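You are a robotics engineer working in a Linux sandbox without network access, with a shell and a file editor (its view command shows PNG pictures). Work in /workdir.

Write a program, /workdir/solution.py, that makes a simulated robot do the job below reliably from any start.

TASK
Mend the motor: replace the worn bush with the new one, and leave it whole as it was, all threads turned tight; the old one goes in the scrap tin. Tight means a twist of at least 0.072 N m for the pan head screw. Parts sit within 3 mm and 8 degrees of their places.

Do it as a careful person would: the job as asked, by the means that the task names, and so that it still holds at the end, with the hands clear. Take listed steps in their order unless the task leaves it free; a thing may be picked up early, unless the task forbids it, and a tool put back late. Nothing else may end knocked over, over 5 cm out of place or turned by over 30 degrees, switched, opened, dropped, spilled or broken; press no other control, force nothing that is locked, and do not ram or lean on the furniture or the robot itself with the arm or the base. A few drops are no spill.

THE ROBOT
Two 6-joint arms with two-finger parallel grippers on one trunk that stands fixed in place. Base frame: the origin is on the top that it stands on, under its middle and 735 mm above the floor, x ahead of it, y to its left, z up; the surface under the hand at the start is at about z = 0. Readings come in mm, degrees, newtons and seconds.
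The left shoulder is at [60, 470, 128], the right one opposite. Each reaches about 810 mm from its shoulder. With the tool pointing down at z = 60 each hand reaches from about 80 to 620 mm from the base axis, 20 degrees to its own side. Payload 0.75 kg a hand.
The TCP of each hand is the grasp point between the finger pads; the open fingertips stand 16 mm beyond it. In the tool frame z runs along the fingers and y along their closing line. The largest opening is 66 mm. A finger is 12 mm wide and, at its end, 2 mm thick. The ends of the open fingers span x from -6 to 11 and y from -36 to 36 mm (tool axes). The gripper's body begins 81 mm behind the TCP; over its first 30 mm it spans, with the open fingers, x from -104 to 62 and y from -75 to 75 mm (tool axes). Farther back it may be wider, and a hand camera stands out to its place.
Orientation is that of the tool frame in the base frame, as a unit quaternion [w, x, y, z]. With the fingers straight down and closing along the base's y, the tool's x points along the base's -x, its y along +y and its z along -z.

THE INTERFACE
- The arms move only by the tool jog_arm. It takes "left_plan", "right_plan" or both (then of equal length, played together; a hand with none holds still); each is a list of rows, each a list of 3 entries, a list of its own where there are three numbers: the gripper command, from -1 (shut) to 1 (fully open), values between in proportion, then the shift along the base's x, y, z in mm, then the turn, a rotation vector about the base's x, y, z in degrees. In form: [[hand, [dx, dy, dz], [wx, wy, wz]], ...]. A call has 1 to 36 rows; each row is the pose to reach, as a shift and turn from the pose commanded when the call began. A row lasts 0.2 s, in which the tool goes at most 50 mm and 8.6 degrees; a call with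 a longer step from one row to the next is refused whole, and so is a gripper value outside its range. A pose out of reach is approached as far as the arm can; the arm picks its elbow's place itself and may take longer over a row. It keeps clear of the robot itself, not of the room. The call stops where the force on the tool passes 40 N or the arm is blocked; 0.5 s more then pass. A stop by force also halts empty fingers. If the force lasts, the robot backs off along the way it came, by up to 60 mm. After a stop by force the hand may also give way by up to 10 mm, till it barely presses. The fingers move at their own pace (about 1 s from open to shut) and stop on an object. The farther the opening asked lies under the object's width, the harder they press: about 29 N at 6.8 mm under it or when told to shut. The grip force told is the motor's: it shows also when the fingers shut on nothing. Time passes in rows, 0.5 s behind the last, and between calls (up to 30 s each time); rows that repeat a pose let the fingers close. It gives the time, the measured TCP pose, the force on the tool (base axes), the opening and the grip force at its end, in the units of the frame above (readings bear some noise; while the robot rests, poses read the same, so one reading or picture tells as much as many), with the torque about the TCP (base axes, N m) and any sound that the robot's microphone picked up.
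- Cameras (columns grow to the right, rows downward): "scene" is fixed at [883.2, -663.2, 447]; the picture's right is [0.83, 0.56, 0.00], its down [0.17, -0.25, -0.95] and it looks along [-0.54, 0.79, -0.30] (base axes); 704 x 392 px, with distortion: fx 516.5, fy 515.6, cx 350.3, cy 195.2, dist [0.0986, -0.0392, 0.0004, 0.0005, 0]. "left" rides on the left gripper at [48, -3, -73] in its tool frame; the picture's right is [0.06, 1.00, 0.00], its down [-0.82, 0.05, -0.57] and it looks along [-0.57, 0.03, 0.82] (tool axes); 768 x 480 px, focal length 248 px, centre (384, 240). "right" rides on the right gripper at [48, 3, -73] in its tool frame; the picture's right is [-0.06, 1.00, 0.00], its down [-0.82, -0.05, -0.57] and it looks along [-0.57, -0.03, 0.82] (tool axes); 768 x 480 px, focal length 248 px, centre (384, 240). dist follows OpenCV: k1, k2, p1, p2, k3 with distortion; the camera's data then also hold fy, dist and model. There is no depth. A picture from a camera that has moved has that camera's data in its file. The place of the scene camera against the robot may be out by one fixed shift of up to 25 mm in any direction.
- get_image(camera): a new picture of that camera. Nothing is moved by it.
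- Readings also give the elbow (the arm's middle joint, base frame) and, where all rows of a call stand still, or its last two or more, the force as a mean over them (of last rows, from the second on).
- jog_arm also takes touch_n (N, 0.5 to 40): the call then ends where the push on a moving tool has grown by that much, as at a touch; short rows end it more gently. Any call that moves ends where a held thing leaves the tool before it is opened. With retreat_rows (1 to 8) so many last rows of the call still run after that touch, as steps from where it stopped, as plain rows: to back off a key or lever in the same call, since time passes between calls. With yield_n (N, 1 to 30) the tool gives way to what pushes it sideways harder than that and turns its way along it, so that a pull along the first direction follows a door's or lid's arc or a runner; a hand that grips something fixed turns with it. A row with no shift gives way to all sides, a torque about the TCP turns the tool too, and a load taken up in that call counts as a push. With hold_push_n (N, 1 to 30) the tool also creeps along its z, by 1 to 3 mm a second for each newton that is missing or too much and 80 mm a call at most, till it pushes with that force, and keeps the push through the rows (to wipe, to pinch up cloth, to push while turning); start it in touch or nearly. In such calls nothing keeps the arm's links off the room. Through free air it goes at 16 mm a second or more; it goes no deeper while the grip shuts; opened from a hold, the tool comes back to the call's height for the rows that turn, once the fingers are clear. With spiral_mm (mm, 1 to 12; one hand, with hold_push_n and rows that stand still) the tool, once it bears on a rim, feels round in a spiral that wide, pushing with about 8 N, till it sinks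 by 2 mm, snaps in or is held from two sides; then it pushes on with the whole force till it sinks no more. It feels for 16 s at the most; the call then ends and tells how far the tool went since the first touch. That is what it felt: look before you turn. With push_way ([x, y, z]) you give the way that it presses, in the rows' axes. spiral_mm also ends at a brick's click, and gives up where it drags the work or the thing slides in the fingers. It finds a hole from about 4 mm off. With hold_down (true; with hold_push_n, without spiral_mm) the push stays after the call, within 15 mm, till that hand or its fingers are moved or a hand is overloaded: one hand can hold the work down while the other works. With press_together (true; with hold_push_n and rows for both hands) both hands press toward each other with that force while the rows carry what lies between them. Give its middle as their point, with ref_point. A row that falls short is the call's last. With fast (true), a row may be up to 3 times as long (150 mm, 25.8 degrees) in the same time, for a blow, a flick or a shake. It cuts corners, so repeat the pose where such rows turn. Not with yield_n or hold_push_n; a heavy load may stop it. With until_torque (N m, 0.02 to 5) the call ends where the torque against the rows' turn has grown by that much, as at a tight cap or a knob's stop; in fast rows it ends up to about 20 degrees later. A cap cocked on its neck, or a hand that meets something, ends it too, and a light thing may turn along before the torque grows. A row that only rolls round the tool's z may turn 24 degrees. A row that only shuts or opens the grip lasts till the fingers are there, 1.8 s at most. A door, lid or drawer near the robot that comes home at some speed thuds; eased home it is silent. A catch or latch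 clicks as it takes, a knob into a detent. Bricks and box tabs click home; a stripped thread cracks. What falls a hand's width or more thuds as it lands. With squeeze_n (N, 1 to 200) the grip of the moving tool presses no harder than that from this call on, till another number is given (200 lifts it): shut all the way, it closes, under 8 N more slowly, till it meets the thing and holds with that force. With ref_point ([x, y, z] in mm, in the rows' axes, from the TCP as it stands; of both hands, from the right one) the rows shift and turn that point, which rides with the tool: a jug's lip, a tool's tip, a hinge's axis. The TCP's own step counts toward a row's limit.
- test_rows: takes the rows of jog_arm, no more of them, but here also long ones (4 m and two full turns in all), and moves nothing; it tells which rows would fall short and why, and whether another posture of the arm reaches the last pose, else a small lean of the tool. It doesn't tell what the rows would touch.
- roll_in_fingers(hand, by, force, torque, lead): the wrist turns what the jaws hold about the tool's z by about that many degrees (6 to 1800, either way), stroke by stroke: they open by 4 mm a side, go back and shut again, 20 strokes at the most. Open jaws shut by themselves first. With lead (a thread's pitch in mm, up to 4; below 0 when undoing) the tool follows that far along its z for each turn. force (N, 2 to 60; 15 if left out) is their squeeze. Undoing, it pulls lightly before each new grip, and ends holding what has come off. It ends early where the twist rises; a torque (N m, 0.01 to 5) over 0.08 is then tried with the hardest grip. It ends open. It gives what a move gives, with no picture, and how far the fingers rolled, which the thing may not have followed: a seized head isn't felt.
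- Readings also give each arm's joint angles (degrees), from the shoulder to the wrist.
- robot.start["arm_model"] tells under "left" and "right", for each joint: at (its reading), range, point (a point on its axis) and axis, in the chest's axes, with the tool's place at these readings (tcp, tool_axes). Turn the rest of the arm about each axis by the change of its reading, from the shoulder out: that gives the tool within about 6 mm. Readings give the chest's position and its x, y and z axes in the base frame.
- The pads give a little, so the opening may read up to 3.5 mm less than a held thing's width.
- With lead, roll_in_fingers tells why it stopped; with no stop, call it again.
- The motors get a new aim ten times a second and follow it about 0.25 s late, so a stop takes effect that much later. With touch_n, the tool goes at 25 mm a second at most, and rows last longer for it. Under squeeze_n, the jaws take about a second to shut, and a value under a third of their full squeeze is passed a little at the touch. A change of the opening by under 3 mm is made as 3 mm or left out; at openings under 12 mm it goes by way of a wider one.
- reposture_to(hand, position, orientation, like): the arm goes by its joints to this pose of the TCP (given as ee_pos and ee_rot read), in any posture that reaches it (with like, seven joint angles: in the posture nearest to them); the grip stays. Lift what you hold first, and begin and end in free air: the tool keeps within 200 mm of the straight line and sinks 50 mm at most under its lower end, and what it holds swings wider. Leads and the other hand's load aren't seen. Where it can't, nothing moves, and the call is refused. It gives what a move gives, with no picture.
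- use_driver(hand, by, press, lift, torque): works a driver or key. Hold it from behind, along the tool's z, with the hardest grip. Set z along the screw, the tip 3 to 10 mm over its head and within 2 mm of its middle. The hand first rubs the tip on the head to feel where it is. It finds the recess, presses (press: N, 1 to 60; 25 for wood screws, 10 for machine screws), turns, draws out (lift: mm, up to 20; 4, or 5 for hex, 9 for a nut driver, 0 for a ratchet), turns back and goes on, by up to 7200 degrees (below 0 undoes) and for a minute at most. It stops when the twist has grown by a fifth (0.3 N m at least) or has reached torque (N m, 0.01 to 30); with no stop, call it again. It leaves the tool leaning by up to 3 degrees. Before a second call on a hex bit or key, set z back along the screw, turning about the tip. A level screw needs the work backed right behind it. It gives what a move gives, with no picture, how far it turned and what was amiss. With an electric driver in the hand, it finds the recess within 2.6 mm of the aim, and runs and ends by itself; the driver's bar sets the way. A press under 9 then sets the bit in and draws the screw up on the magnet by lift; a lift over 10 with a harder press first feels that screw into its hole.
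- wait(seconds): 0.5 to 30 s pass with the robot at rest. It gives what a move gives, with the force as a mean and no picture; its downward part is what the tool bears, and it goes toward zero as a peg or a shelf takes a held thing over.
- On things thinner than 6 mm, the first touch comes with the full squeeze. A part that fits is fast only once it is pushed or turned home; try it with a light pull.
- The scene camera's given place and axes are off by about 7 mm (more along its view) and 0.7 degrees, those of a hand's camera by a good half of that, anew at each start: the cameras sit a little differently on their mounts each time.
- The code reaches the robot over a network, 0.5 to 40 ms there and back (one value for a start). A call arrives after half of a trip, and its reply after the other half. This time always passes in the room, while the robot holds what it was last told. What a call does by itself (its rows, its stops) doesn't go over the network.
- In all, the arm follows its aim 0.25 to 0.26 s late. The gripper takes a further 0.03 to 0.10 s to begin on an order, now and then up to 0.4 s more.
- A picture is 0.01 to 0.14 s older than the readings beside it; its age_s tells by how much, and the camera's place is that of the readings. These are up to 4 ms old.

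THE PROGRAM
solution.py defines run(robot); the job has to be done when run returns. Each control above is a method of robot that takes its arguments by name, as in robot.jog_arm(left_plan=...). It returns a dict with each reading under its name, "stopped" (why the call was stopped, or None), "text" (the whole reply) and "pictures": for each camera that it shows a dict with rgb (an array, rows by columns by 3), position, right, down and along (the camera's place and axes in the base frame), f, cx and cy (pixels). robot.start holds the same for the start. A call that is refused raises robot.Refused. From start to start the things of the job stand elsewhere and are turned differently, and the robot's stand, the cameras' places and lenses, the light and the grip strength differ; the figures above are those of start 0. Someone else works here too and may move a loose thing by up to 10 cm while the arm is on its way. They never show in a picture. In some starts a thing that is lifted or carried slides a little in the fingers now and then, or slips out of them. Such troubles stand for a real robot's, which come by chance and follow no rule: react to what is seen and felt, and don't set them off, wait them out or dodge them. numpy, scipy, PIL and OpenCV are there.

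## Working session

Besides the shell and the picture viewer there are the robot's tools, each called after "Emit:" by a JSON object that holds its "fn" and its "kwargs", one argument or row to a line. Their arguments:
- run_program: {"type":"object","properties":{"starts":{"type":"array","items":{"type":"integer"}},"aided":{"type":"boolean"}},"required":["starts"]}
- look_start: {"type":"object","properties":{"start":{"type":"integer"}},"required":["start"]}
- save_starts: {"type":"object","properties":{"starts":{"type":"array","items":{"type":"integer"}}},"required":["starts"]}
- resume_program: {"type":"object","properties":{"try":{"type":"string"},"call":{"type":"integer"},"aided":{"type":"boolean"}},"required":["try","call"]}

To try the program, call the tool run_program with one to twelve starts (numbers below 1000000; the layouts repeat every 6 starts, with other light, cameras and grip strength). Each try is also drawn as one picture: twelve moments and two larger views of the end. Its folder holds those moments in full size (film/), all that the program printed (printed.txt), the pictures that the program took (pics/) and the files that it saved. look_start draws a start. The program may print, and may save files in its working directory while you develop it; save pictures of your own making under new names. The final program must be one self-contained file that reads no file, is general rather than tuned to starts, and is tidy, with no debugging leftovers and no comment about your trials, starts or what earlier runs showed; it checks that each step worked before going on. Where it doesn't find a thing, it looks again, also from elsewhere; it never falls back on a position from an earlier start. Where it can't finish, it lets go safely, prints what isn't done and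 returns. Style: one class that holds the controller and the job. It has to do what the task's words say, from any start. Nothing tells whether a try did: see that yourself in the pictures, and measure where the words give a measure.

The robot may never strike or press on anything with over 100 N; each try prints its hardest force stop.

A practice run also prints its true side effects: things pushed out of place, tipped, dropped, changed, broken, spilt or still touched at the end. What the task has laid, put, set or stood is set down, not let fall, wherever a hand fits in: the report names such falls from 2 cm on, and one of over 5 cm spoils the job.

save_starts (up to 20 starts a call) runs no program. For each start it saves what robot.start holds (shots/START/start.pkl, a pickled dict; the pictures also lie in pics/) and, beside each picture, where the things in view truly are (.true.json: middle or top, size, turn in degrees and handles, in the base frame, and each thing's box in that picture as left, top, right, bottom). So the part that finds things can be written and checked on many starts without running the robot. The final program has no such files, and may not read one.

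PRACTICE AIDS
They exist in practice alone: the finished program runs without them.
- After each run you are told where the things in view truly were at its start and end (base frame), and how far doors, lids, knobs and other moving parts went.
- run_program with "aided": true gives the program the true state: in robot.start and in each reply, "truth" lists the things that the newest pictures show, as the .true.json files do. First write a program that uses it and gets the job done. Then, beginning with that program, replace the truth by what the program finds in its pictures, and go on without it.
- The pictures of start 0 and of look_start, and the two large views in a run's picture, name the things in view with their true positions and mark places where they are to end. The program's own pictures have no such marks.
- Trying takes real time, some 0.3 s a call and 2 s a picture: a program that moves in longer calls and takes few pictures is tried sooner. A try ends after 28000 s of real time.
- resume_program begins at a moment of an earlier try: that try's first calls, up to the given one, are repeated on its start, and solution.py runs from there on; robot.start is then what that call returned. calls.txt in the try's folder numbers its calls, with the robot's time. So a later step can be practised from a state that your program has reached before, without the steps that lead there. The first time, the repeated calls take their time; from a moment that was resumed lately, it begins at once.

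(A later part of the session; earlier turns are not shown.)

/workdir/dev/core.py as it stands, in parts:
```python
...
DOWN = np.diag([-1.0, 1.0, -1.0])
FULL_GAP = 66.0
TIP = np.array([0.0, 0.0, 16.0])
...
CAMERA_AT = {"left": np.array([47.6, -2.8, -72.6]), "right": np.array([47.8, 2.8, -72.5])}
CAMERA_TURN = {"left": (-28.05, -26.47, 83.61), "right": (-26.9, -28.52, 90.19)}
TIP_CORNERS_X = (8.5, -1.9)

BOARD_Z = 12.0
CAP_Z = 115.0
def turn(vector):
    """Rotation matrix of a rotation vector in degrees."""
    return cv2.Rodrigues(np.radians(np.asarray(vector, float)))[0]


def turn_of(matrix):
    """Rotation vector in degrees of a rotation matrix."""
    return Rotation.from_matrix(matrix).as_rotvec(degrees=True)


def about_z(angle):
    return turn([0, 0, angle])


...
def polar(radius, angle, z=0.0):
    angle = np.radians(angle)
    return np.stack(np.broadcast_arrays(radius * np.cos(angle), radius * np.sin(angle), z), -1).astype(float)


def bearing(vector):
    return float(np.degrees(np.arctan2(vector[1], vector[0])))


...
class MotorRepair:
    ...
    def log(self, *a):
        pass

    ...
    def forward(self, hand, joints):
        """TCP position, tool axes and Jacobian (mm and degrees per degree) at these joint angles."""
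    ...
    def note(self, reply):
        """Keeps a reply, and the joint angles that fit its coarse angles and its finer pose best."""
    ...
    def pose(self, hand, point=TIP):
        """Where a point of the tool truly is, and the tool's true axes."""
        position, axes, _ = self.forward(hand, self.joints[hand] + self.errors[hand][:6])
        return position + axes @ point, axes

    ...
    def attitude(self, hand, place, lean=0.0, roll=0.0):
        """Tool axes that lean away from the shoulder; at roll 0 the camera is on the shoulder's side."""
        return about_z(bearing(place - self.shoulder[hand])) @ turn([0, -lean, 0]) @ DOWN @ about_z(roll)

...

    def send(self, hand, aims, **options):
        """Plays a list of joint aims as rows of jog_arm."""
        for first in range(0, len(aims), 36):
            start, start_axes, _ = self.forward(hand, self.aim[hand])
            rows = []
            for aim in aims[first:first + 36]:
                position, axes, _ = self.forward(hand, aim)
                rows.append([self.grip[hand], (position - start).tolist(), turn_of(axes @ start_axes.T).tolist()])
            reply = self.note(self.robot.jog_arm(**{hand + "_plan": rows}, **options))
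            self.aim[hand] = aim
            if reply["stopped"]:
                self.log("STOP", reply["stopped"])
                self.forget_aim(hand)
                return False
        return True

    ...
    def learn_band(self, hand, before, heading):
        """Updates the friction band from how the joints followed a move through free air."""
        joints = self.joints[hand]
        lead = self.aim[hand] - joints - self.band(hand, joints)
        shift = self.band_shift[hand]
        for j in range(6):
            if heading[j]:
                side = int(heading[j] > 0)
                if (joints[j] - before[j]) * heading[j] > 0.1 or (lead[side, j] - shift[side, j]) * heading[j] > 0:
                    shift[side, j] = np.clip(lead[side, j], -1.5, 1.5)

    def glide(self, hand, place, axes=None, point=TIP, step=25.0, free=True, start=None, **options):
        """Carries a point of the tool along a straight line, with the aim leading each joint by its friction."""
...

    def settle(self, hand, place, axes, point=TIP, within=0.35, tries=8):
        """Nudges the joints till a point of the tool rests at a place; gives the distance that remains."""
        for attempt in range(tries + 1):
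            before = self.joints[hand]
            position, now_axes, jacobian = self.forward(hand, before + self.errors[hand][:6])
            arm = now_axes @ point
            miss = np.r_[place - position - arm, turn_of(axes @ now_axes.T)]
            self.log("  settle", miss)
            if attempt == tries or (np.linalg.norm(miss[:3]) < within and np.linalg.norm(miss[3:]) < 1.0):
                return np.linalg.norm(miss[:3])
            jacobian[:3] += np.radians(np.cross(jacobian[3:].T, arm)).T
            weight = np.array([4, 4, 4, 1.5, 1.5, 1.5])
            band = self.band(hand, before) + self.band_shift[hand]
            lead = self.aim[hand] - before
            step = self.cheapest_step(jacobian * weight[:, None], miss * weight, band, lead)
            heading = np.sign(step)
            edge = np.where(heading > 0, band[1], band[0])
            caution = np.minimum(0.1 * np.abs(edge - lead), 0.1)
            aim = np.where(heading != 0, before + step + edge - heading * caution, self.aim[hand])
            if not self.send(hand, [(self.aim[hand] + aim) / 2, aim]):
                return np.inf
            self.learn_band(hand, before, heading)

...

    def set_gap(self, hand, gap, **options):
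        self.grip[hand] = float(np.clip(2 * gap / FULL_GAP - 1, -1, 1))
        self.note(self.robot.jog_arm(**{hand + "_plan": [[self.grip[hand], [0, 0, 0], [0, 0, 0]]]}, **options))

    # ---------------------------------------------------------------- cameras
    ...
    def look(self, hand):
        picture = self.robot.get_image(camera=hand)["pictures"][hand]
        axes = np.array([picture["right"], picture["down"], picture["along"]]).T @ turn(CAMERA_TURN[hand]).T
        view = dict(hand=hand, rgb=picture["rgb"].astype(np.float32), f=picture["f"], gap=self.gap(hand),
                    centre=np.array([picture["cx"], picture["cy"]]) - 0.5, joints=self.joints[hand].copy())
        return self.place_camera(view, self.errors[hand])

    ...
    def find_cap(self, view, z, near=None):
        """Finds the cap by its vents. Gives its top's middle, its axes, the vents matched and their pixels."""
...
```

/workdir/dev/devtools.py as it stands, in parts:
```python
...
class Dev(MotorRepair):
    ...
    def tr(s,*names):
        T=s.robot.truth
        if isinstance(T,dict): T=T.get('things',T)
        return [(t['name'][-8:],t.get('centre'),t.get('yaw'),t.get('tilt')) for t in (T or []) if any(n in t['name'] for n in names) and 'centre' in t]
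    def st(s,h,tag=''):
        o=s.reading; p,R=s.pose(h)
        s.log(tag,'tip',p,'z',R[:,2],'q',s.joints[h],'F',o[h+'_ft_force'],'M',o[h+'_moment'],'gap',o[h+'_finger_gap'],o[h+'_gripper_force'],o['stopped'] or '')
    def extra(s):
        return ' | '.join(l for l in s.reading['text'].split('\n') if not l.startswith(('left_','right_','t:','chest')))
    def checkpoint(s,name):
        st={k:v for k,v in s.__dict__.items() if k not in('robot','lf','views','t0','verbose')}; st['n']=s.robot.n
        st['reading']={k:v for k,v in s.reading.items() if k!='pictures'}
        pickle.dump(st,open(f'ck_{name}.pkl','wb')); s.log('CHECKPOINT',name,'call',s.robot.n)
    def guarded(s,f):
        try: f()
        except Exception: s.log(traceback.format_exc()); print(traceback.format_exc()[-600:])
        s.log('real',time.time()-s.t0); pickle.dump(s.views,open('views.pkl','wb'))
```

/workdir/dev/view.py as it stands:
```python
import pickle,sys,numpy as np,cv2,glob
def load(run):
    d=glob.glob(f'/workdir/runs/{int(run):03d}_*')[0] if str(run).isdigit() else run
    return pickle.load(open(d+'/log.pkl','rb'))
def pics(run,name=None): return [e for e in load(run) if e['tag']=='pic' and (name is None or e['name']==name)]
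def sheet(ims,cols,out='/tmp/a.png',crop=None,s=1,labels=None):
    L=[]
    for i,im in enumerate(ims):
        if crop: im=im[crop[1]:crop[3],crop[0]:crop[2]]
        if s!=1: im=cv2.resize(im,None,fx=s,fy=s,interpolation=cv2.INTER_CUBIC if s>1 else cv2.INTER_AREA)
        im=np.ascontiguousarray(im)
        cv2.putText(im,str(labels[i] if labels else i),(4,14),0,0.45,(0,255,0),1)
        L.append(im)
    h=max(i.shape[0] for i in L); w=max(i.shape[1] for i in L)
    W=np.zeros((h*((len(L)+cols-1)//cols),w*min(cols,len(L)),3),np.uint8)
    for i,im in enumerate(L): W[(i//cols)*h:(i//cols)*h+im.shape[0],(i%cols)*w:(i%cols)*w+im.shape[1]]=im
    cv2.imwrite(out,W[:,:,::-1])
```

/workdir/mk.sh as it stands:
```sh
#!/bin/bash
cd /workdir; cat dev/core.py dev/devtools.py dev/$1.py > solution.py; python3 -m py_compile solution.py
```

```bash
cd /workdir
python3 - <<'EOF'
import re
s=open('/workdir/dev/core.py').read()
a=s.index('    def settle('); b=s.index('    def set_gap(')
s=s[:a]+'''    def settle(self, hand, place, axes, point=TIP, within=0.4, height=0.8, tries=14):
        """Taps the sticking joints along till a point of the tool rests at a place; tells whether it got there."""
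        scale = np.array([1 / within, 1 / within, 1 / height, 0.5, 0.5, 0.5])
        for attempt in range(tries + 1):
            before = self.joints[hand]
            position, now_axes, jacobian = self.forward(hand, before + self.errors[hand][:6])
            arm = now_axes @ point
            miss = np.r_[place - position - arm, turn_of(axes @ now_axes.T)] * scale
            self.log("  settle", miss / scale)
            arrived = max(np.linalg.norm(miss[:2]), abs(miss[2]), np.linalg.norm(miss[3:])) < 1
            if arrived or attempt == tries:
                self.log("settled", attempt, miss / scale)
                return arrived
            jacobian[:3] += np.radians(np.cross(jacobian[3:].T, arm)).T
            step = self.cheapest_step(jacobian * scale[:, None], miss)
            heading = np.sign(step)
            nominal = self.band(hand, before)
            band = nominal + self.band_shift[hand]
            middle = before + band.mean(0)
            tap = middle + heading * 0.6 * (band[1] - band[0]) + 1.4 * step
            if not self.send(hand, [tap, middle + step]):
                return False
            short = np.clip(step - (self.joints[hand] - before), -0.3, 0.3)
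            for j in np.flatnonzero(heading):
                self.band_shift[hand][int(heading[j] > 0), j] += 0.6 * short[j]
            width = np.diff(self.band_shift[hand], axis=0)[0]
            kept = np.clip(width, *(np.diff(nominal, axis=0) * [[-0.4], [0.8]]))
            self.band_shift[hand] = self.band_shift[hand].mean(0) + kept * [[-0.5], [0.5]]

    @staticmethod
    def cheapest_step(jacobian, miss):
        """The joint step that makes up a miss while moving as few joints as it can."""
        best = (np.inf, None)
        lever = np.linalg.norm(jacobian, axis=0)
        for choice in range(1, 64):
            used = [j for j in range(6) if choice >> j & 1]
            step = np.zeros(6)
            part = jacobian[:, used]
            step[used] = np.linalg.solve(part.T @ part + 0.5 * np.eye(len(used)), part.T @ miss)
            doubt = lever * (TAP_SCATTER + 0.15 * np.abs(step)) * (step != 0)
            cost = np.sum((jacobian @ step - miss) ** 2) + 0.5 * step @ step + 0.5 * doubt @ doubt
            best = min(best, (cost, step), key=lambda entry: entry[0])
        return best[1]

'''+s[b:]
s=s.replace("TIP_CORNERS_X = (8.5, -1.9)\n","TIP_CORNERS_X = (8.5, -1.9)\nTAP_SCATTER = np.array([0.03, 0.05, 0.1, 0.09, 0.14, 0.1])\n")
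s=s.replace('''                if (joints[j] - before[j]) * heading[j] > 0.1 or (lead[side, j] - shift[side, j]) * heading[j] > 0:
                    shift[side, j] = np.clip(lead[side, j], -1.5, 1.5)''','''                if (joints[j] - before[j]) * heading[j] > 0.5:
                    shift[:, j] += 0.4 * np.clip(lead[side, j] - shift[side, j], -1, 1)''')
s=s.replace('''        axes = np.array([picture["right"], picture["down"], picture["along"]]).T @ turn(CAMERA_TURN[hand]).T
''','')
open('/workdir/dev/core.py','w').write(s)
EOF
cat > dev/exp3.py <<'EOF'

def run(robot):
    s=Dev(robot,'/workdir/runs/007_start0/ck_cal.pkl'); s.guarded(lambda: go(s))
def go(s):
    h='right'
    rng=np.random.default_rng(0)
    for k in range(10):
        p=s.motor[:3]+[0,0,70]+rng.uniform(-8,8,3); R=s.attitude(h,p,14,0)
        s.glide(h,p,R); s.log('first',p-s.pose(h)[0]); s.settle(h,p,R)
    s.log(s.band_shift[h])
    sc=s.motor[:3]+polar(36,225+s.motor[3]); R=s.attitude(h,sc,0,0)
    s.glide(h,sc+[0,0,60],s.attitude(h,sc,8,0)); s.set_gap(h,18); s.glide(h,sc+[0,0,10],R); s.settle(h,sc+[0,0,6],R,height=1.5)
    v=s.look(h); r=s.find_cap(v,CAP_Z,s.motor[:3]); s.log('cap-motor',r and (r[0]-s.motor[:3],turn_of(r[1]),len(r[2])))
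    s.checkpoint('above')
    for k in range(5):
        s.send(h,[s.joints[h]+s.band(h,s.joints[h]).mean(0) if k==0 else s.aim[h]+[0,.4,0,0,0,0]]) if k<1 else s.send(h,[s.aim[h]+[0,.45,0,0,0,0]]); s.st(h,'down')
    v=s.look(h); s.log(s.tr('screw'))
    s.checkpoint('touch')
    s.note(s.robot.roll_in_fingers(hand=h,by=-360,lead=-0.7)); s.st(h,'rolled'); s.log(s.extra())
    v=s.look(h); s.log(s.tr('screw'))
    s.note(s.robot.roll_in_fingers(hand=h,by=-720,lead=-0.7)); s.st(h,'rolled'); s.log(s.extra())
    v=s.look(h); s.log(s.tr('screw'))
EOF
./mk.sh exp3; cat > L <<'EOF'
#!/bin/bash
cat $(ls -d /workdir/runs/* | tail -1)/log.txt | grep -v "] view" | cut -c1-${1:-330}
EOF
chmod +x L; cat >> dev/view.py <<'EOF'
def views(run=None):
    d=sorted(glob.glob('/workdir/runs/*'))[-1] if run is None else glob.glob(f'/workdir/runs/{run}*')[0]
    return pickle.load(open(d+'/views.pkl','rb'))
EOF
```

```text
(no output)
```

Emit:
{"fn": "resume_program", "kwargs": {
  "try": "007_start0",
  "call": 19,
  "aided": true
}}

```text
start 0: the program ran to its end; ended at 206 s after 134 calls; force stops 0; side effects: none; picture: runs/010_start0/film.png
truly, at the start (base frame, mm): new bush middle [480.0, 100.0, 22.0], turned 90.0 degrees; vented end cap middle [430.0, -50.0, 104.0], turned 90.0 degrees; pan head screw middle [405.0, -75.0, 110.0], turned 90.0 degrees; pan head screw middle [455.0, -75.0, 110.0], turned 90.0 degrees; pan head screw middle [455.0, -25.0, 110.0], turned 90.0 degrees; scrap tin top [390.0, 250.0, 16.0], turned 90.0 degrees; motor leaflet middle [170.0, -113.0, 133.0], turned 88.0 degrees; customer motor middle [415.0, -50.0, 87.0], turned 90.0 degrees; motor service board middle [460.0, -50.0, 19.0], turned 90.0 degrees; scrap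 tin middle [390.0, 250.0, 23.0], turned 90.0 degrees; service screwdriver middle [560.0, 240.0, 27.0], turned -90.0 degrees
truly, at the end (base frame, mm): new bush middle [480.0, 100.0, 22.0], turned 90.0 degrees; oil slinger middle [430.0, -50.0, 114.0], turned 90.0 degrees; vented end cap middle [430.0, -50.0, 104.0], turned 90.0 degrees; bush retainer middle [430.0, -50.0, 95.0], turned 90.0 degrees; pan head screw middle [405.0, -24.0, 110.0], turned 90.0 degrees; pan head screw middle [405.0, -75.0, 110.0], turned -70.0 degrees; pan head screw middle [455.0, -75.0, 110.0], turned 90.0 degrees; pan head screw middle [456.0, -24.0, 110.0], turned 90.0 degrees; scrap tin top [390.0, 250.0, 16.0], turned 90.0 degrees; customer motor middle [415.0, -50.0, 87.0], turned 90.0 degrees; motor service board middle [460.0, -50.0, 19.0], turned 90.0 degrees; motor leaflet middle [170.0, -113.0, 133.0], turned 88.0 degrees; scrap tin middle [390.0, 250.0, 23.0], turned 90.0 degrees; service screwdriver middle [560.0, 240.0, 27.0], turned -90.0 degrees; swing gear board middle [428.0, -107.0, -261.0], turned 90.0 degrees
```

```bash
cd /workdir; ./L 600
```

```text
[20 28s] first [0.57 1.62 0.69]
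[33 40s] settled 13 [ 0.37 -0.04 -0.41  0.23 -0.64 -0.11]
[34 41s] first [ 1.65 -1.09 -2.42]
[46 52s] settled 12 [ 0.35  0.1   0.3  -1.17  0.62 -0.03]
[47 53s] first [1.82 0.98 1.66]
[59 64s] settled 12 [-0.14  0.35 -0.18 -0.06 -0.61 -0.1 ]
[60 65s] first [ 0.71 -1.02 -1.16]
[68 72s] settled 8 [ 0.13  0.25 -0.64  0.55 -0.7  -0.03]
[69 73s] first [-0.94 -0.02  0.85]
[77 81s] settled 8 [ 0.24 -0.32 -0.24  0.37 -0.38  0.09]
[78 81s] first [ 2.05 -1.81 -3.41]
[86 89s] settled 8 [ 0.31  0.01 -0.51 -0.32  0.07 -0.05]
[87 90s] first [-1.55  0.84  0.14]
[101 103s] settled 14 [ 0.34 -0.18  0.3  -0.56 -0.14  0.03]
[102 104s] first [ 2.8  -0.37  3.29]
[105 106s] settled 3 [ 0.23 -0.16 -0.25  0.07 -0.27 -0.06]
[106 107s] first [-1.35  1.94  1.65]
[120 120s] settled 14 [-0.27  0.65 -0.84 -0.61  0.06  0.06]
[121 121s] first [1.17 0.47 0.22]
[135 134s] settled 14 [-0.16 -0.76 -2.75 -0.1  -1.37 -0.13]
[135 134s] [[-0.06  0.02 -0.23  0.21 -0.23  0.04]
 [ 0.13 -0.08  0.17  0.05  0.09 -0.07]]
[142 141s] settled 4 [ 0.24 -0.15 -1.39  0.46 -0.63  0.07]
[143 141s] cap-motor None
[143 141s] CHECKPOINT above call 143
[144 142s] down tip [400.87 -72.33 123.9 ] z [-0.01 -0.01 -1.  ] q [49.32 37.07 51.39 -0.98 92.6  -7.09] F [-2.8, -3.7, -1.3] M [0.04, -0.02, 0.0] gap 17.8 0.0 
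[145 142s] down tip [401.86 -71.16 123.9 ] z [-0.01 -0.   -1.  ] q [49.34 37.07 51.38 -1.02 92.19 -7.09] F [0.8, -0.8, 0.8] M [0.01, 0.0, 0.01] gap 17.8 0.1 
[146 143s] down tip [401.15 -72.14 120.31] z [-0.01 -0.01 -1.  ] q [49.31 37.11 52.01 -0.99 91.9  -7.09] F [-2.1, -3.9, -0.6] M [0.05, -0.01, 0.0] gap 17.8 0.0 
[147 144s] down tip [401.92 -71.73 119.6 ] z [-0.01 -0.01 -1.  ] q [49.33 37.4  51.64 -1.11 92.04 -7.09] F [-1.3, -1.5, 0.6] M [0.02, 0.0, 0.0] gap 17.8 0.1 
[148 145s] down tip [401.32 -71.35 114.95] z [-0.02 -0.01 -1.  ] q [49.32 37.9  51.65 -0.9  92.03 -7.09] F [-2.6, -2.3, 1.8] M [0.06, 0.0, -0.01] gap 17.8 0.1 
[149 145s] [('ad screw', [405.0, -75.0, 110.0], 90.0, 0), ('ad screw', [455.0, -75.0, 110.0], 90.0, 0), ('ad screw', [455.0, -25.0, 110.0], 90.0, 0), ('ewdriver', [560.0, 240.0, 27.0], -90.0, 0)]
[149 145s] CHECKPOINT touch call 149
[150 202s] rolled tip [377.8  -52.45 133.31] z [-0.01 -0.01 -1.  ] q [ 52.6   37.57  48.72  -0.91  94.84 133.19] F [-1.0, -0.1, 2.3] M [0.03, -0.09, -0.04] gap 65.5 0.0 the force on the tool changed by as much as was asked; the commanded pose is now the measured one
[150 202s] stopped: the force on the tool changed by as much as was asked; the commanded pose is now the measured one | fingers rolled: -212.0 | strokes: 4
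[151 202s] [('ad screw', [405.0, -24.0, 110.0], 90.0, 0), ('ad screw', [405.0, -75.0, 110.0], -70.0, 0), ('ad screw', [455.0, -75.0, 110.0], 90.0, 0), ('ad screw', [456.0, -24.0, 110.0], 90.0, 0), ('ewdriver', [560.0, 240.0, 27.0], -90.0, 0)]
[152 206s] rolled tip [377.89 -52.55 133.71] z [-0.01 -0.01 -1.  ] q [ 52.59  37.58  48.62  -0.92  94.94 133.19] F [-2.8, -2.7, -0.9] M [0.02, 0.0, 0.02] gap 0.0 3.7 the jaws are shut, and hold nothing
[152 206s] fingers rolled: 0.0 | strokes: 0 | stopped: the jaws are shut, and hold nothing
[153 206s] [('ad screw', [405.0, -24.0, 110.0], 90.0, 0), ('ad screw', [405.0, -75.0, 110.0], -70.0, 0), ('ad screw', [455.0, -75.0, 110.0], 90.0, 0), ('ad screw', [456.0, -24.0, 110.0], 90.0, 0), ('ewdriver', [560.0, 240.0, 27.0], -90.0, 0)]
[153 206s] real 154.43
```

```bash
cd /workdir/dev; ls ../runs/010_start0/film; python3 -c "
from view import *
V=views()
sheet([v['rgb'] for v in V],4,crop=(230,40,540,300),s=1.2)
fs=sorted(glob.glob('../runs/010_start0/film/*'))
ims=[cv2.imread(f)[:,:,::-1] for f in fs[-6:]]; print(ims[0].shape)
sheet(ims,3,out='/tmp/b.png',labels=[f[-12:] for f in fs[-6:]],s=500/ims[0].shape[1])
"
```

```text
00_0s.png
01_11s.png
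02_30s.png
03_41s.png
04_52s.png
05_68s.png
06_80s.png
07_96s.png
08_108s.png
09_121s.png
10_141s.png
11_206s.png
(400, 640, 3)
```

View /tmp/a.png

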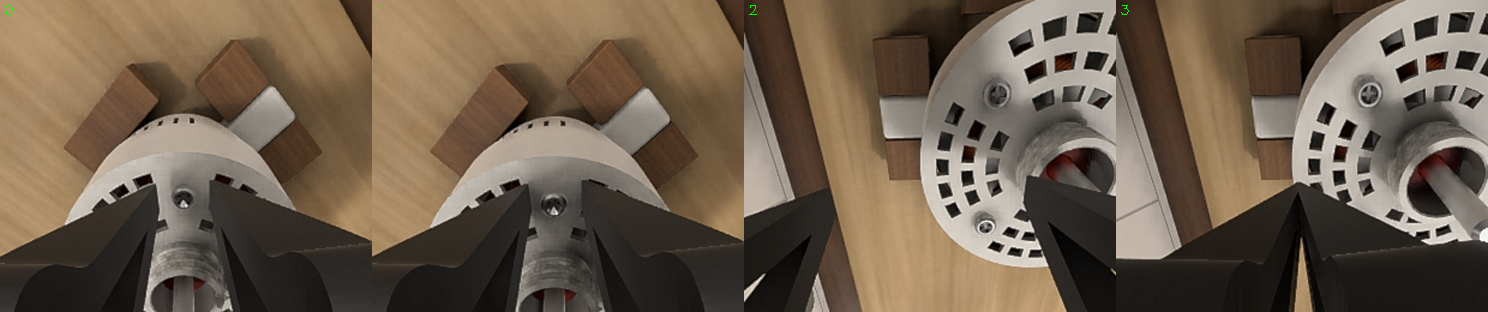

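View /tmp/b.png

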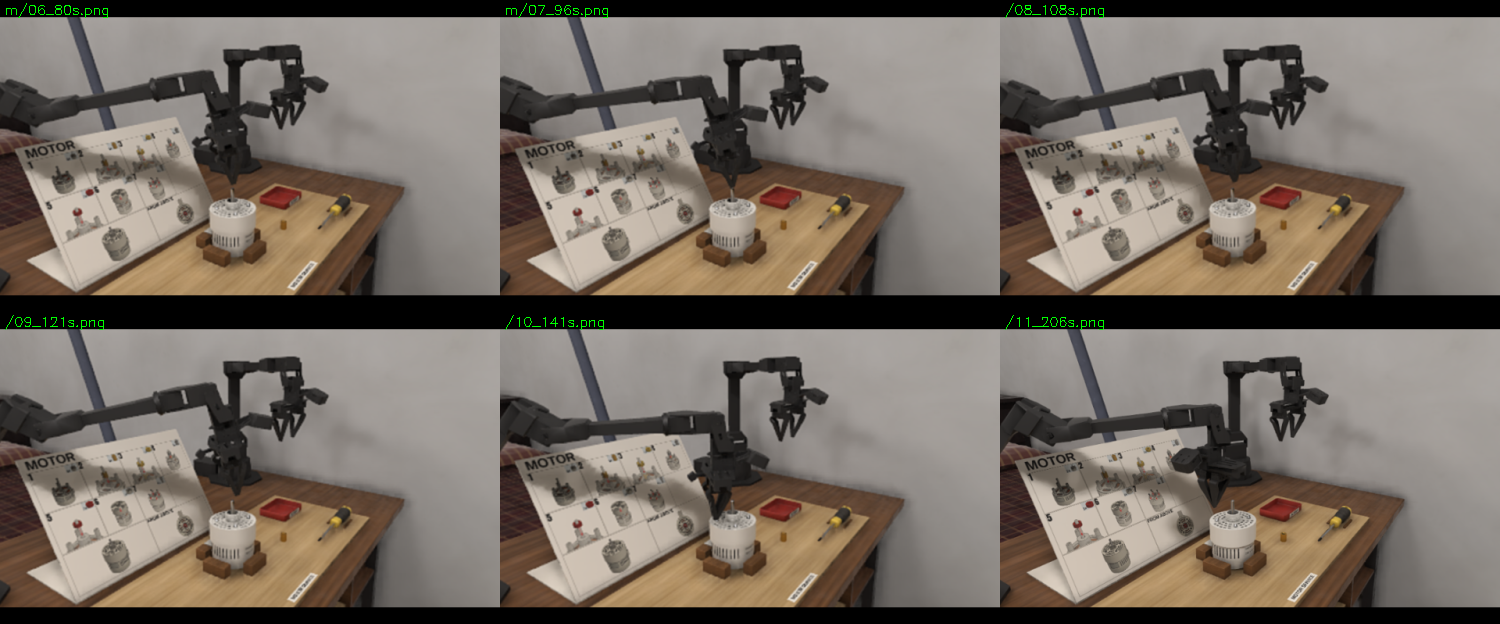

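```bash
cd /workdir
cd dev; python3 -c "
from view import *
im=pics(4,'board')[0]['pic']['rgb']
g=(255*(im/255.)**.45).astype(np.uint8)
g=cv2.resize(g[160:480,440:768],None,fx=3,fy=3,interpolation=cv2.INTER_CUBIC)
for x in range(450,768,50): cv2.line(g,((x-440)*3+1,0),((x-440)*3+1,10),(0,255,0)); cv2.putText(g,str(x),((x-440)*3,22),0,.4,(0,255,0))
for y in range(200,480,50): cv2.line(g,(0,(y-160)*3+1),(10,(y-160)*3+1),(0,255,0)); cv2.putText(g,str(y),(12,(y-160)*3),0,.4,(0,255,0))
cv2.imwrite('/tmp/a.png',g[:,:,::-1])
"
```

```text
(no output)
```

View /tmp/a.png

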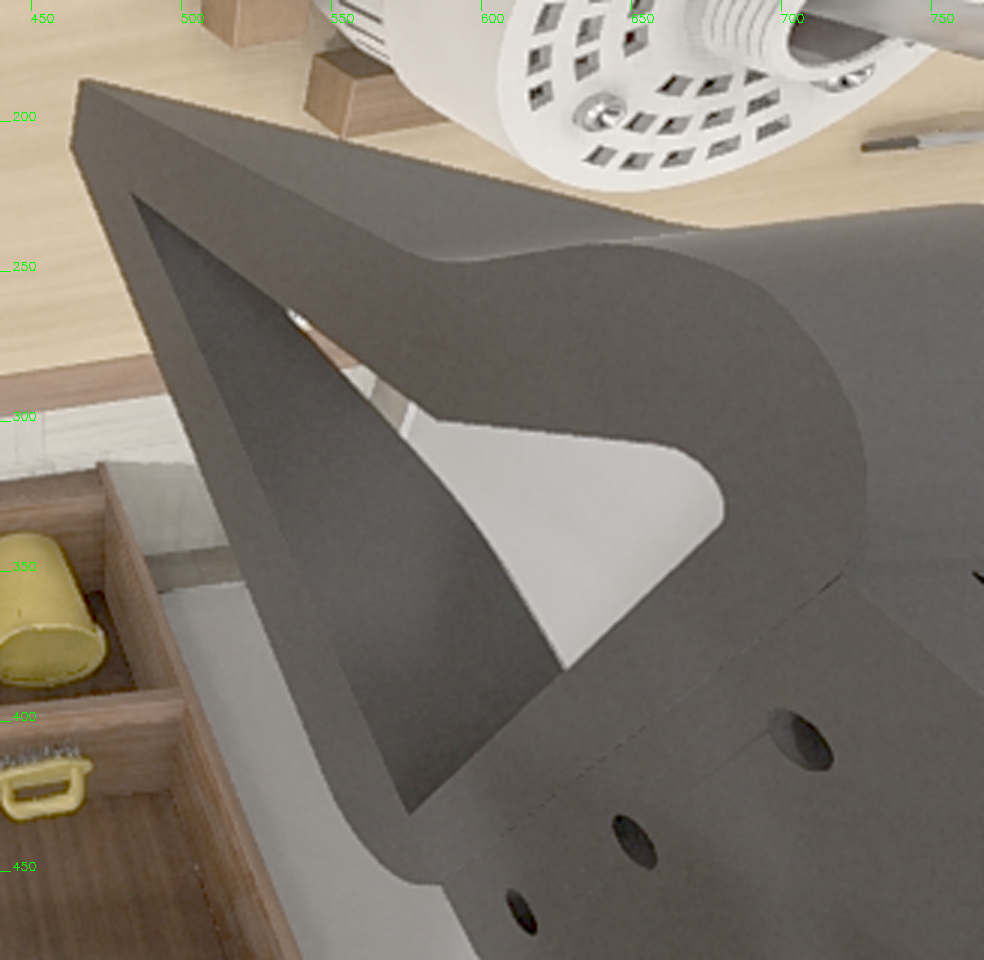

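```bash
cd /workdir/dev; python3 -c "
from core import *
np.set_printoptions(precision=1,suppress=True)
err=np.array([0.74,0.53,-2.9,-0.08,0.14,0.47])
C=CAMERA_AT['right']+err[:3]; R=turn(err[3:])@turn(CAMERA_TURN['right'])
def ray(x,y): return R@np.r_[(np.array([440+(x-1)/3,160+(y-1)/3])-[383.5,239.5])/247.6,1]
def ony(x,y,Y=33): r=ray(x,y); return C+r*(Y-C[1])/r[1]
for n,p in dict(tip=(80,80),low=(71,148),in1=(425,259),back1=(330,795),back2=(420,884),hole=(133,195),hole2=(435,419),hole3=(410,813),bulge=(620,243),b2=(866,480)).items(): print(n,ony(*p))
a,b=ony(80,80),ony(425,259); n=np.cross(b-a,[0,1,0])
for p in((100,81),(400,155),(700,228)):
    r=ray(*p); print(C+r*((a-C)@n)/(r@n))
"
```

```text
tip [ 8.2 33.  15.2]
low [-1.7 33.  15.3]
in1 [ 23.2  33.  -44. ]
back1 [-13.2  33.  -55.8]
back2 [ -7.7  33.  -61.9]
hole [ 4.5 33.  -7.1]
hole2 [ 16.3  33.  -48.8]
hole3 [ -5.   33.  -59.4]
bulge [ 29.7  33.  -51.7]
b2 [ 27.8  33.  -61.3]
[ 8.6 35.  13.6]
[ 18.5  44.8 -25.4]
[ 22.7  49.1 -41.9]
```

```bash
cd /workdir/dev; cat > an8.py <<'EOF'
from core import *
def finger(g):
    P=[]
    for h in np.arange(0,60,1.):
        for x in np.linspace(min(-6,-1.7-.16*h),8.2+.253*h,12):
            for y in np.linspace(g/2,g/2+2+.255*h,6): P+= [[x,y,-h],[x,-y,-h]]
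    return np.array(P)
M=np.array([430,-50,115.]); sh=np.array([60,-470,128.])
for a,lean in ((225,0),(315,0),(135,1),(45,7),(45,9),(45,11)):
    sc=M+polar(36,a,1); out=[]
    for roll in range(-170,171,10):
        R=about_z(bearing(sc-sh))@turn([0,-lean,0])@DOWN@about_z(roll)
        X=finger(16)@R.T+sc-M; r=np.linalg.norm(X[:,:2],axis=1)
        d1=np.hypot(np.maximum(r-16.5,0),np.maximum(X[:,2]-18,0)).min(); d2=np.hypot(np.maximum(r-4,0),np.maximum(X[:,2]-47,0)).min()
        out.append(f'{min(d1,d2):.0f}')
    print(a,lean,round(np.linalg.norm(sc-215.7*R[:,2]-sh)),' '.join(f'{o:>3}' for o in out))
print('          ',' '.join(f'{r//10:>3}' for r in range(-170,171,10)))
EOF
python3 an8.py
```

```text
225 0 562   7   5   3   1   1   1   2   4   5   5   4   4   5   6   8  10  12  14  14  12  10   8   6   4   4   4   5   5   4   2   1   1   2   4   6
315 0 595   4   4   4   5   7   9  11  13  15  13  11   9   7   5   4   4   4   5   4   3   1   0   1   2   5   6   8   6   5   2   1   0   1   3   4
135 1 595   5   4   2   1   0   1   3   5   7   7   6   4   2   1   1   2   3   5   5   4   4   4   6   7  10  12  13  14  13  11   8   6   5   4   4
45 7 604  11  10   8   5   3   2   1   2   2   2   1   0   0   0   0   1   3   5   4   3   1   0   0   0   0   1   2   2   1   1   2   4   6   8  10
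45 9 597  11   9   7   5   3   1   0   1   1   1   0   0   0   0   0   1   2   4   4   2   0   0   0   0   0   1   1   1   1   0   1   3   5   8  10
45 11 589  10   9   7   4   2   0   0   0   0   0   0   0   0   0   0   0   1   3   3   1   0   0   0   0   0   0   0   0   0   0   1   2   5   7   9
           -17 -16 -15 -14 -13 -12 -11 -10  -9  -8  -7  -6  -5  -4  -3  -2  -1   0   1   2   3   4   5   6   7   8   9  10  11  12  13  14  15  16  17
```

```bash
cd /workdir
python3 - <<'EOF'
s=open('/workdir/dev/core.py').read()
s=s.replace('''    def send(self, hand, aims, **options):
        """Plays a list of joint aims as rows of jog_arm."""
        for first in range(0, len(aims), 36):
            start, start_axes, _ = self.forward(hand, self.aim[hand])
            rows = []
            for aim in aims[first:first + 36]:
                position, axes, _ = self.forward(hand, aim)
''','''    def send(self, hand, aims, gaps=None, **options):
        """Plays a list of joint aims, and of finger openings if given, as rows of jog_arm."""
        for first in range(0, len(aims), 36):
            start, start_axes, _ = self.forward(hand, self.aim[hand])
            rows = []
            for index, aim in enumerate(aims[first:first + 36], first):
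                position, axes, _ = self.forward(hand, aim)
                if gaps is not None:
                    self.grip[hand] = float(np.clip(2 * gaps[index] / FULL_GAP - 1, -1, 1))
''')
s=s.replace('''        self.grip[hand] = float(np.clip(2 * gap / FULL_GAP - 1, -1, 1))
        self.note(self.robot.jog_arm(**{hand + "_plan": [[self.grip[hand], [0, 0, 0], [0, 0, 0]]]}, **options))
''','''        self.send(hand, [self.aim[hand]], [gap], **options)
''')
open('/workdir/dev/core.py','w').write(s)
EOF
cat > dev/exp4.py <<'EOF'

def run(robot):
    s=Dev(robot,'/workdir/runs/010_start0/ck_touch.pkl'); s.guarded(lambda: go(s))
def go(s):
    h='right'; E6=np.eye(6)[5]
    base=s.joints[h]+s.band(h,s.joints[h]).mean(0); s.send(h,[base]); s.st(h)
    def roll(a,b):
        n=int(abs(b-a)/23)+1; return [base+E6*(a+(b-a)*k/n) for k in range(1,n+1)]
    A=55
    s.send(h,roll(0,A)); s.st(h,'back')
    s.set_gap(h,0); s.st(h,'shut'); s.look(h)
    s.send(h,roll(A,-A)); s.st(h,'rolled');s.look(h); s.log(s.tr('head')[:4])
    s.set_gap(h,15); s.st(h,'open')
    for k in range(10):
        aims=[];gaps=[]
        for i in range(2):
            r=roll(-A,A); aims+=r; gaps+=[15]*len(r)
            aims+=[aims[-1]]; gaps+=[0]
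            r=roll(A,-A); aims+=r+r[-1:]; gaps+=[0]*(len(r)+1)
            aims+=[aims[-1]]; gaps+=[15]
        s.send(h,aims[:-1],gaps); s.st(h,'strokes'); s.look(h); s.log([t for t in s.tr('head') if t[1][0]<430 and t[1][1]<-50])
        s.set_gap(h,15)
    s.checkpoint('a')
EOF
./mk.sh exp4
```

```text
(no output)
```

Emit:
{"fn": "resume_program", "kwargs": {
  "try": "010_start0",
  "call": 149,
  "aided": true
}}

```text
start 0: the program ran to its end; ended at 230 s after 37 calls; force stops 0; side effects: mo motor is still touched; picture: runs/011_start0/film.png
truly, at the start (base frame, mm): new bush middle [480.0, 100.0, 22.0], turned 90.0 degrees; vented end cap middle [430.0, -50.0, 104.0], turned 90.0 degrees; pan head screw middle [405.0, -75.0, 110.0], turned 90.0 degrees; pan head screw middle [455.0, -75.0, 110.0], turned 90.0 degrees; pan head screw middle [455.0, -25.0, 110.0], turned 90.0 degrees; scrap tin top [390.0, 250.0, 16.0], turned 90.0 degrees; motor leaflet middle [170.0, -113.0, 133.0], turned 88.0 degrees; customer motor middle [415.0, -50.0, 87.0], turned 90.0 degrees; motor service board middle [460.0, -50.0, 19.0], turned 90.0 degrees; scrap tin middle [390.0, 250.0, 23.0], turned 90.0 degrees; service screwdriver middle [560.0, 240.0, 27.0], turned -90.0 degrees
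truly, at the end (base frame, mm): new bush middle [480.0, 100.0, 22.0], turned 90.0 degrees; vented end cap middle [431.0, -49.0, 104.0], turned 90.0 degrees; bush retainer middle [431.0, -49.0, 95.0], turned 90.0 degrees; pan head screw middle [405.0, -24.0, 110.0], turned 91.0 degrees; pan head screw middle [405.0, -75.0, 113.0], turned 94.0 degrees; pan head screw middle [456.0, -74.0, 110.0], turned 91.0 degrees; pan head screw middle [456.0, -24.0, 110.0], turned 91.0 degrees; scrap tin top [390.0, 250.0, 16.0], turned 90.0 degrees; customer motor middle [416.0, -49.0, 87.0], turned 90.0 degrees; motor service board middle [460.0, -50.0, 19.0], turned 90.0 degrees; scrap tin middle [390.0, 250.0, 23.0], turned 90.0 degrees; motor leaflet middle [170.0, -113.0, 133.0], turned 88.0 degrees; service screwdriver middle [560.0, 240.0, 27.0], turned -90.0 degrees; swing gear board middle [428.0, -107.0, -261.0], turned 90.0 degrees
```

```bash
cd /workdir; ./L 600; cd dev;  python3 -c "
from view import *
V=views()
sheet([v['rgb'] for v in V],6,crop=(320,140,450,270),s=1.9)"
```

```text
[150 146s]  tip [401.32 -71.26 114.94] z [-0.02 -0.02 -1.  ] q [49.32 38.   51.48 -0.88 92.17 -7.09] F [-1.6, -1.8, -0.6] M [0.05, 0.0, 0.0] gap 17.8 0.1 
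[151 147s] back tip [400.23 -70.25 114.95] z [-0.02 -0.01 -1.  ] q [49.4  37.98 51.51 -0.69 92.11 47.22] F [-0.2, 1.6, -0.2] M [-0.01, -0.05, 0.1] gap 17.8 0.2 
[152 148s] shut tip [400.16 -72.05 115.32] z [-0.02 -0.02 -1.  ] q [49.31 37.95 51.49 -0.79 92.51 47.48] F [-0.8, -1.1, -0.8] M [-0.01, -0.09, 0.08] gap 7.8 29.1 
[154 149s] rolled tip [402.55 -72.75 116.02] z [-0.02 -0.02 -1.  ] q [ 49.15  37.85  51.53  -0.99  92.24 -61.01] F [-0.1, 0.1, 1.0] M [0.37, -0.11, -0.21] gap 7.8 28.7 
[155 149s] [('ad screw', [405.0, -24.0, 110.0], 91.0, 0), ('ad screw', [406.0, -74.0, 111.0], -161.0, 0), ('ad screw', [457.0, -74.0, 110.0], 91.0, 0), ('ad screw', [456.0, -23.0, 110.0], 91.0, 0)]
[156 150s] open tip [401.   -72.21 116.91] z [-0.02 -0.02 -1.  ] q [ 49.32  37.76  51.51  -1.    92.42 -61.79] F [0.9, 0.6, 1.2] M [0.08, -0.05, -0.03] gap 14.3 0.0 
[157 157s] strokes tip [402.95 -71.6  119.4 ] z [-0.01 -0.01 -1.  ] q [ 49.2   37.54  51.43  -0.99  92.06 -61.5 ] F [-0.8, -2.3, -1.4] M [0.04, -0.04, -0.03] gap 0.0 23.3 
[158 157s] [('ad screw', [405.0, -75.0, 110.0], -34.0, 0)]
[160 166s] strokes tip [401.46 -71.23 118.16] z [-0.02 -0.01 -1.  ] q [ 49.23  37.49  51.74  -0.7   91.93 -61.98] F [-3.9, -4.8, -0.1] M [0.05, -0.04, -0.08] gap 7.4 29.1 
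[161 166s] [('ad screw', [405.0, -75.0, 111.0], 76.0, 0)]
[163 174s] strokes tip [401.87 -72.71 117.87] z [-0.02 -0.02 -1.  ] q [ 49.26  37.53  51.73  -1.11  92.17 -61.5 ] F [-2.5, -1.3, -0.3] M [-0.01, 0.07, -0.08] gap 7.4 29.2 
[164 174s] [('ad screw', [405.0, -75.0, 111.0], 173.0, 0)]
[166 181s] strokes tip [403.22 -71.11 120.13] z [-0.01 -0.01 -1.  ] q [ 49.21  37.58  51.22  -0.99  92.12 -61.73] F [-0.3, 2.9, 1.8] M [-0.06, 0.02, -0.04] gap 0.0 22.5 
[167 181s] [('ad screw', [405.0, -75.0, 111.0], -48.0, 0)]
[169 189s] strokes tip [401.69 -70.75 120.3 ] z [-0.01 -0.01 -1.  ] q [ 49.36  37.45  51.41  -0.99  92.13 -61.78] F [-0.4, -1.6, 1.1] M [-0.01, -0.02, -0.05] gap 0.0 22.8 
[170 189s] [('ad screw', [405.0, -75.0, 111.0], -59.0, 0)]
[172 197s] strokes tip [401.61 -72.03 120.29] z [-0.01 -0.01 -1.  ] q [ 49.28  37.43  51.44  -1.    92.37 -61.81] F [-3.7, -3.6, -1.0] M [0.02, -0.02, -0.03] gap 0.0 22.4 
[173 197s] [('ad screw', [405.0, -75.0, 111.0], -56.0, 0)]
[175 205s] strokes tip [402.28 -73.04 118.42] z [-0.02 -0.02 -1.  ] q [ 49.2   37.58  51.55  -1.1   92.34 -61.69] F [-2.7, -4.3, -0.3] M [-0.01, 0.04, -0.03] gap 7.6 28.9 
[176 205s] [('ad screw', [406.0, -75.0, 112.0], 163.0, 0)]
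[178 213s] strokes tip [402.68 -73.86 116.71] z [-0.02 -0.02 -1.  ] q [ 49.11  37.68  51.69  -1.1   92.29 -61.78] F [0.7, -1.1, 0.3] M [-0.16, -0.01, -0.04] gap 7.9 28.9 
[179 213s] [('ad screw', [406.0, -75.0, 112.0], 30.0, 0)]
[181 221s] strokes tip [402.47 -73.04 117.86] z [-0.01 -0.01 -1.  ] q [ 49.19  37.52  51.75  -1.13  92.11 -61.5 ] F [-0.1, -0.3, 1.7] M [0.01, -0.05, -0.08] gap 7.9 28.6 
[182 221s] [('ad screw', [406.0, -75.0, 113.0], -118.0, 0)]
[184 228s] strokes tip [402.23 -72.06 118.05] z [-0.02 -0.01 -1.  ] q [ 49.22  37.7   51.41  -0.99  92.29 -61.61] F [-1.5, -2.5, -0.1] M [-0.04, 0.03, -0.05] gap 7.8 29.1 
[185 228s] [('ad screw', [406.0, -75.0, 113.0], 94.0, 0)]
[186 230s] CHECKPOINT a call 186
[186 230s] real 138.91
```

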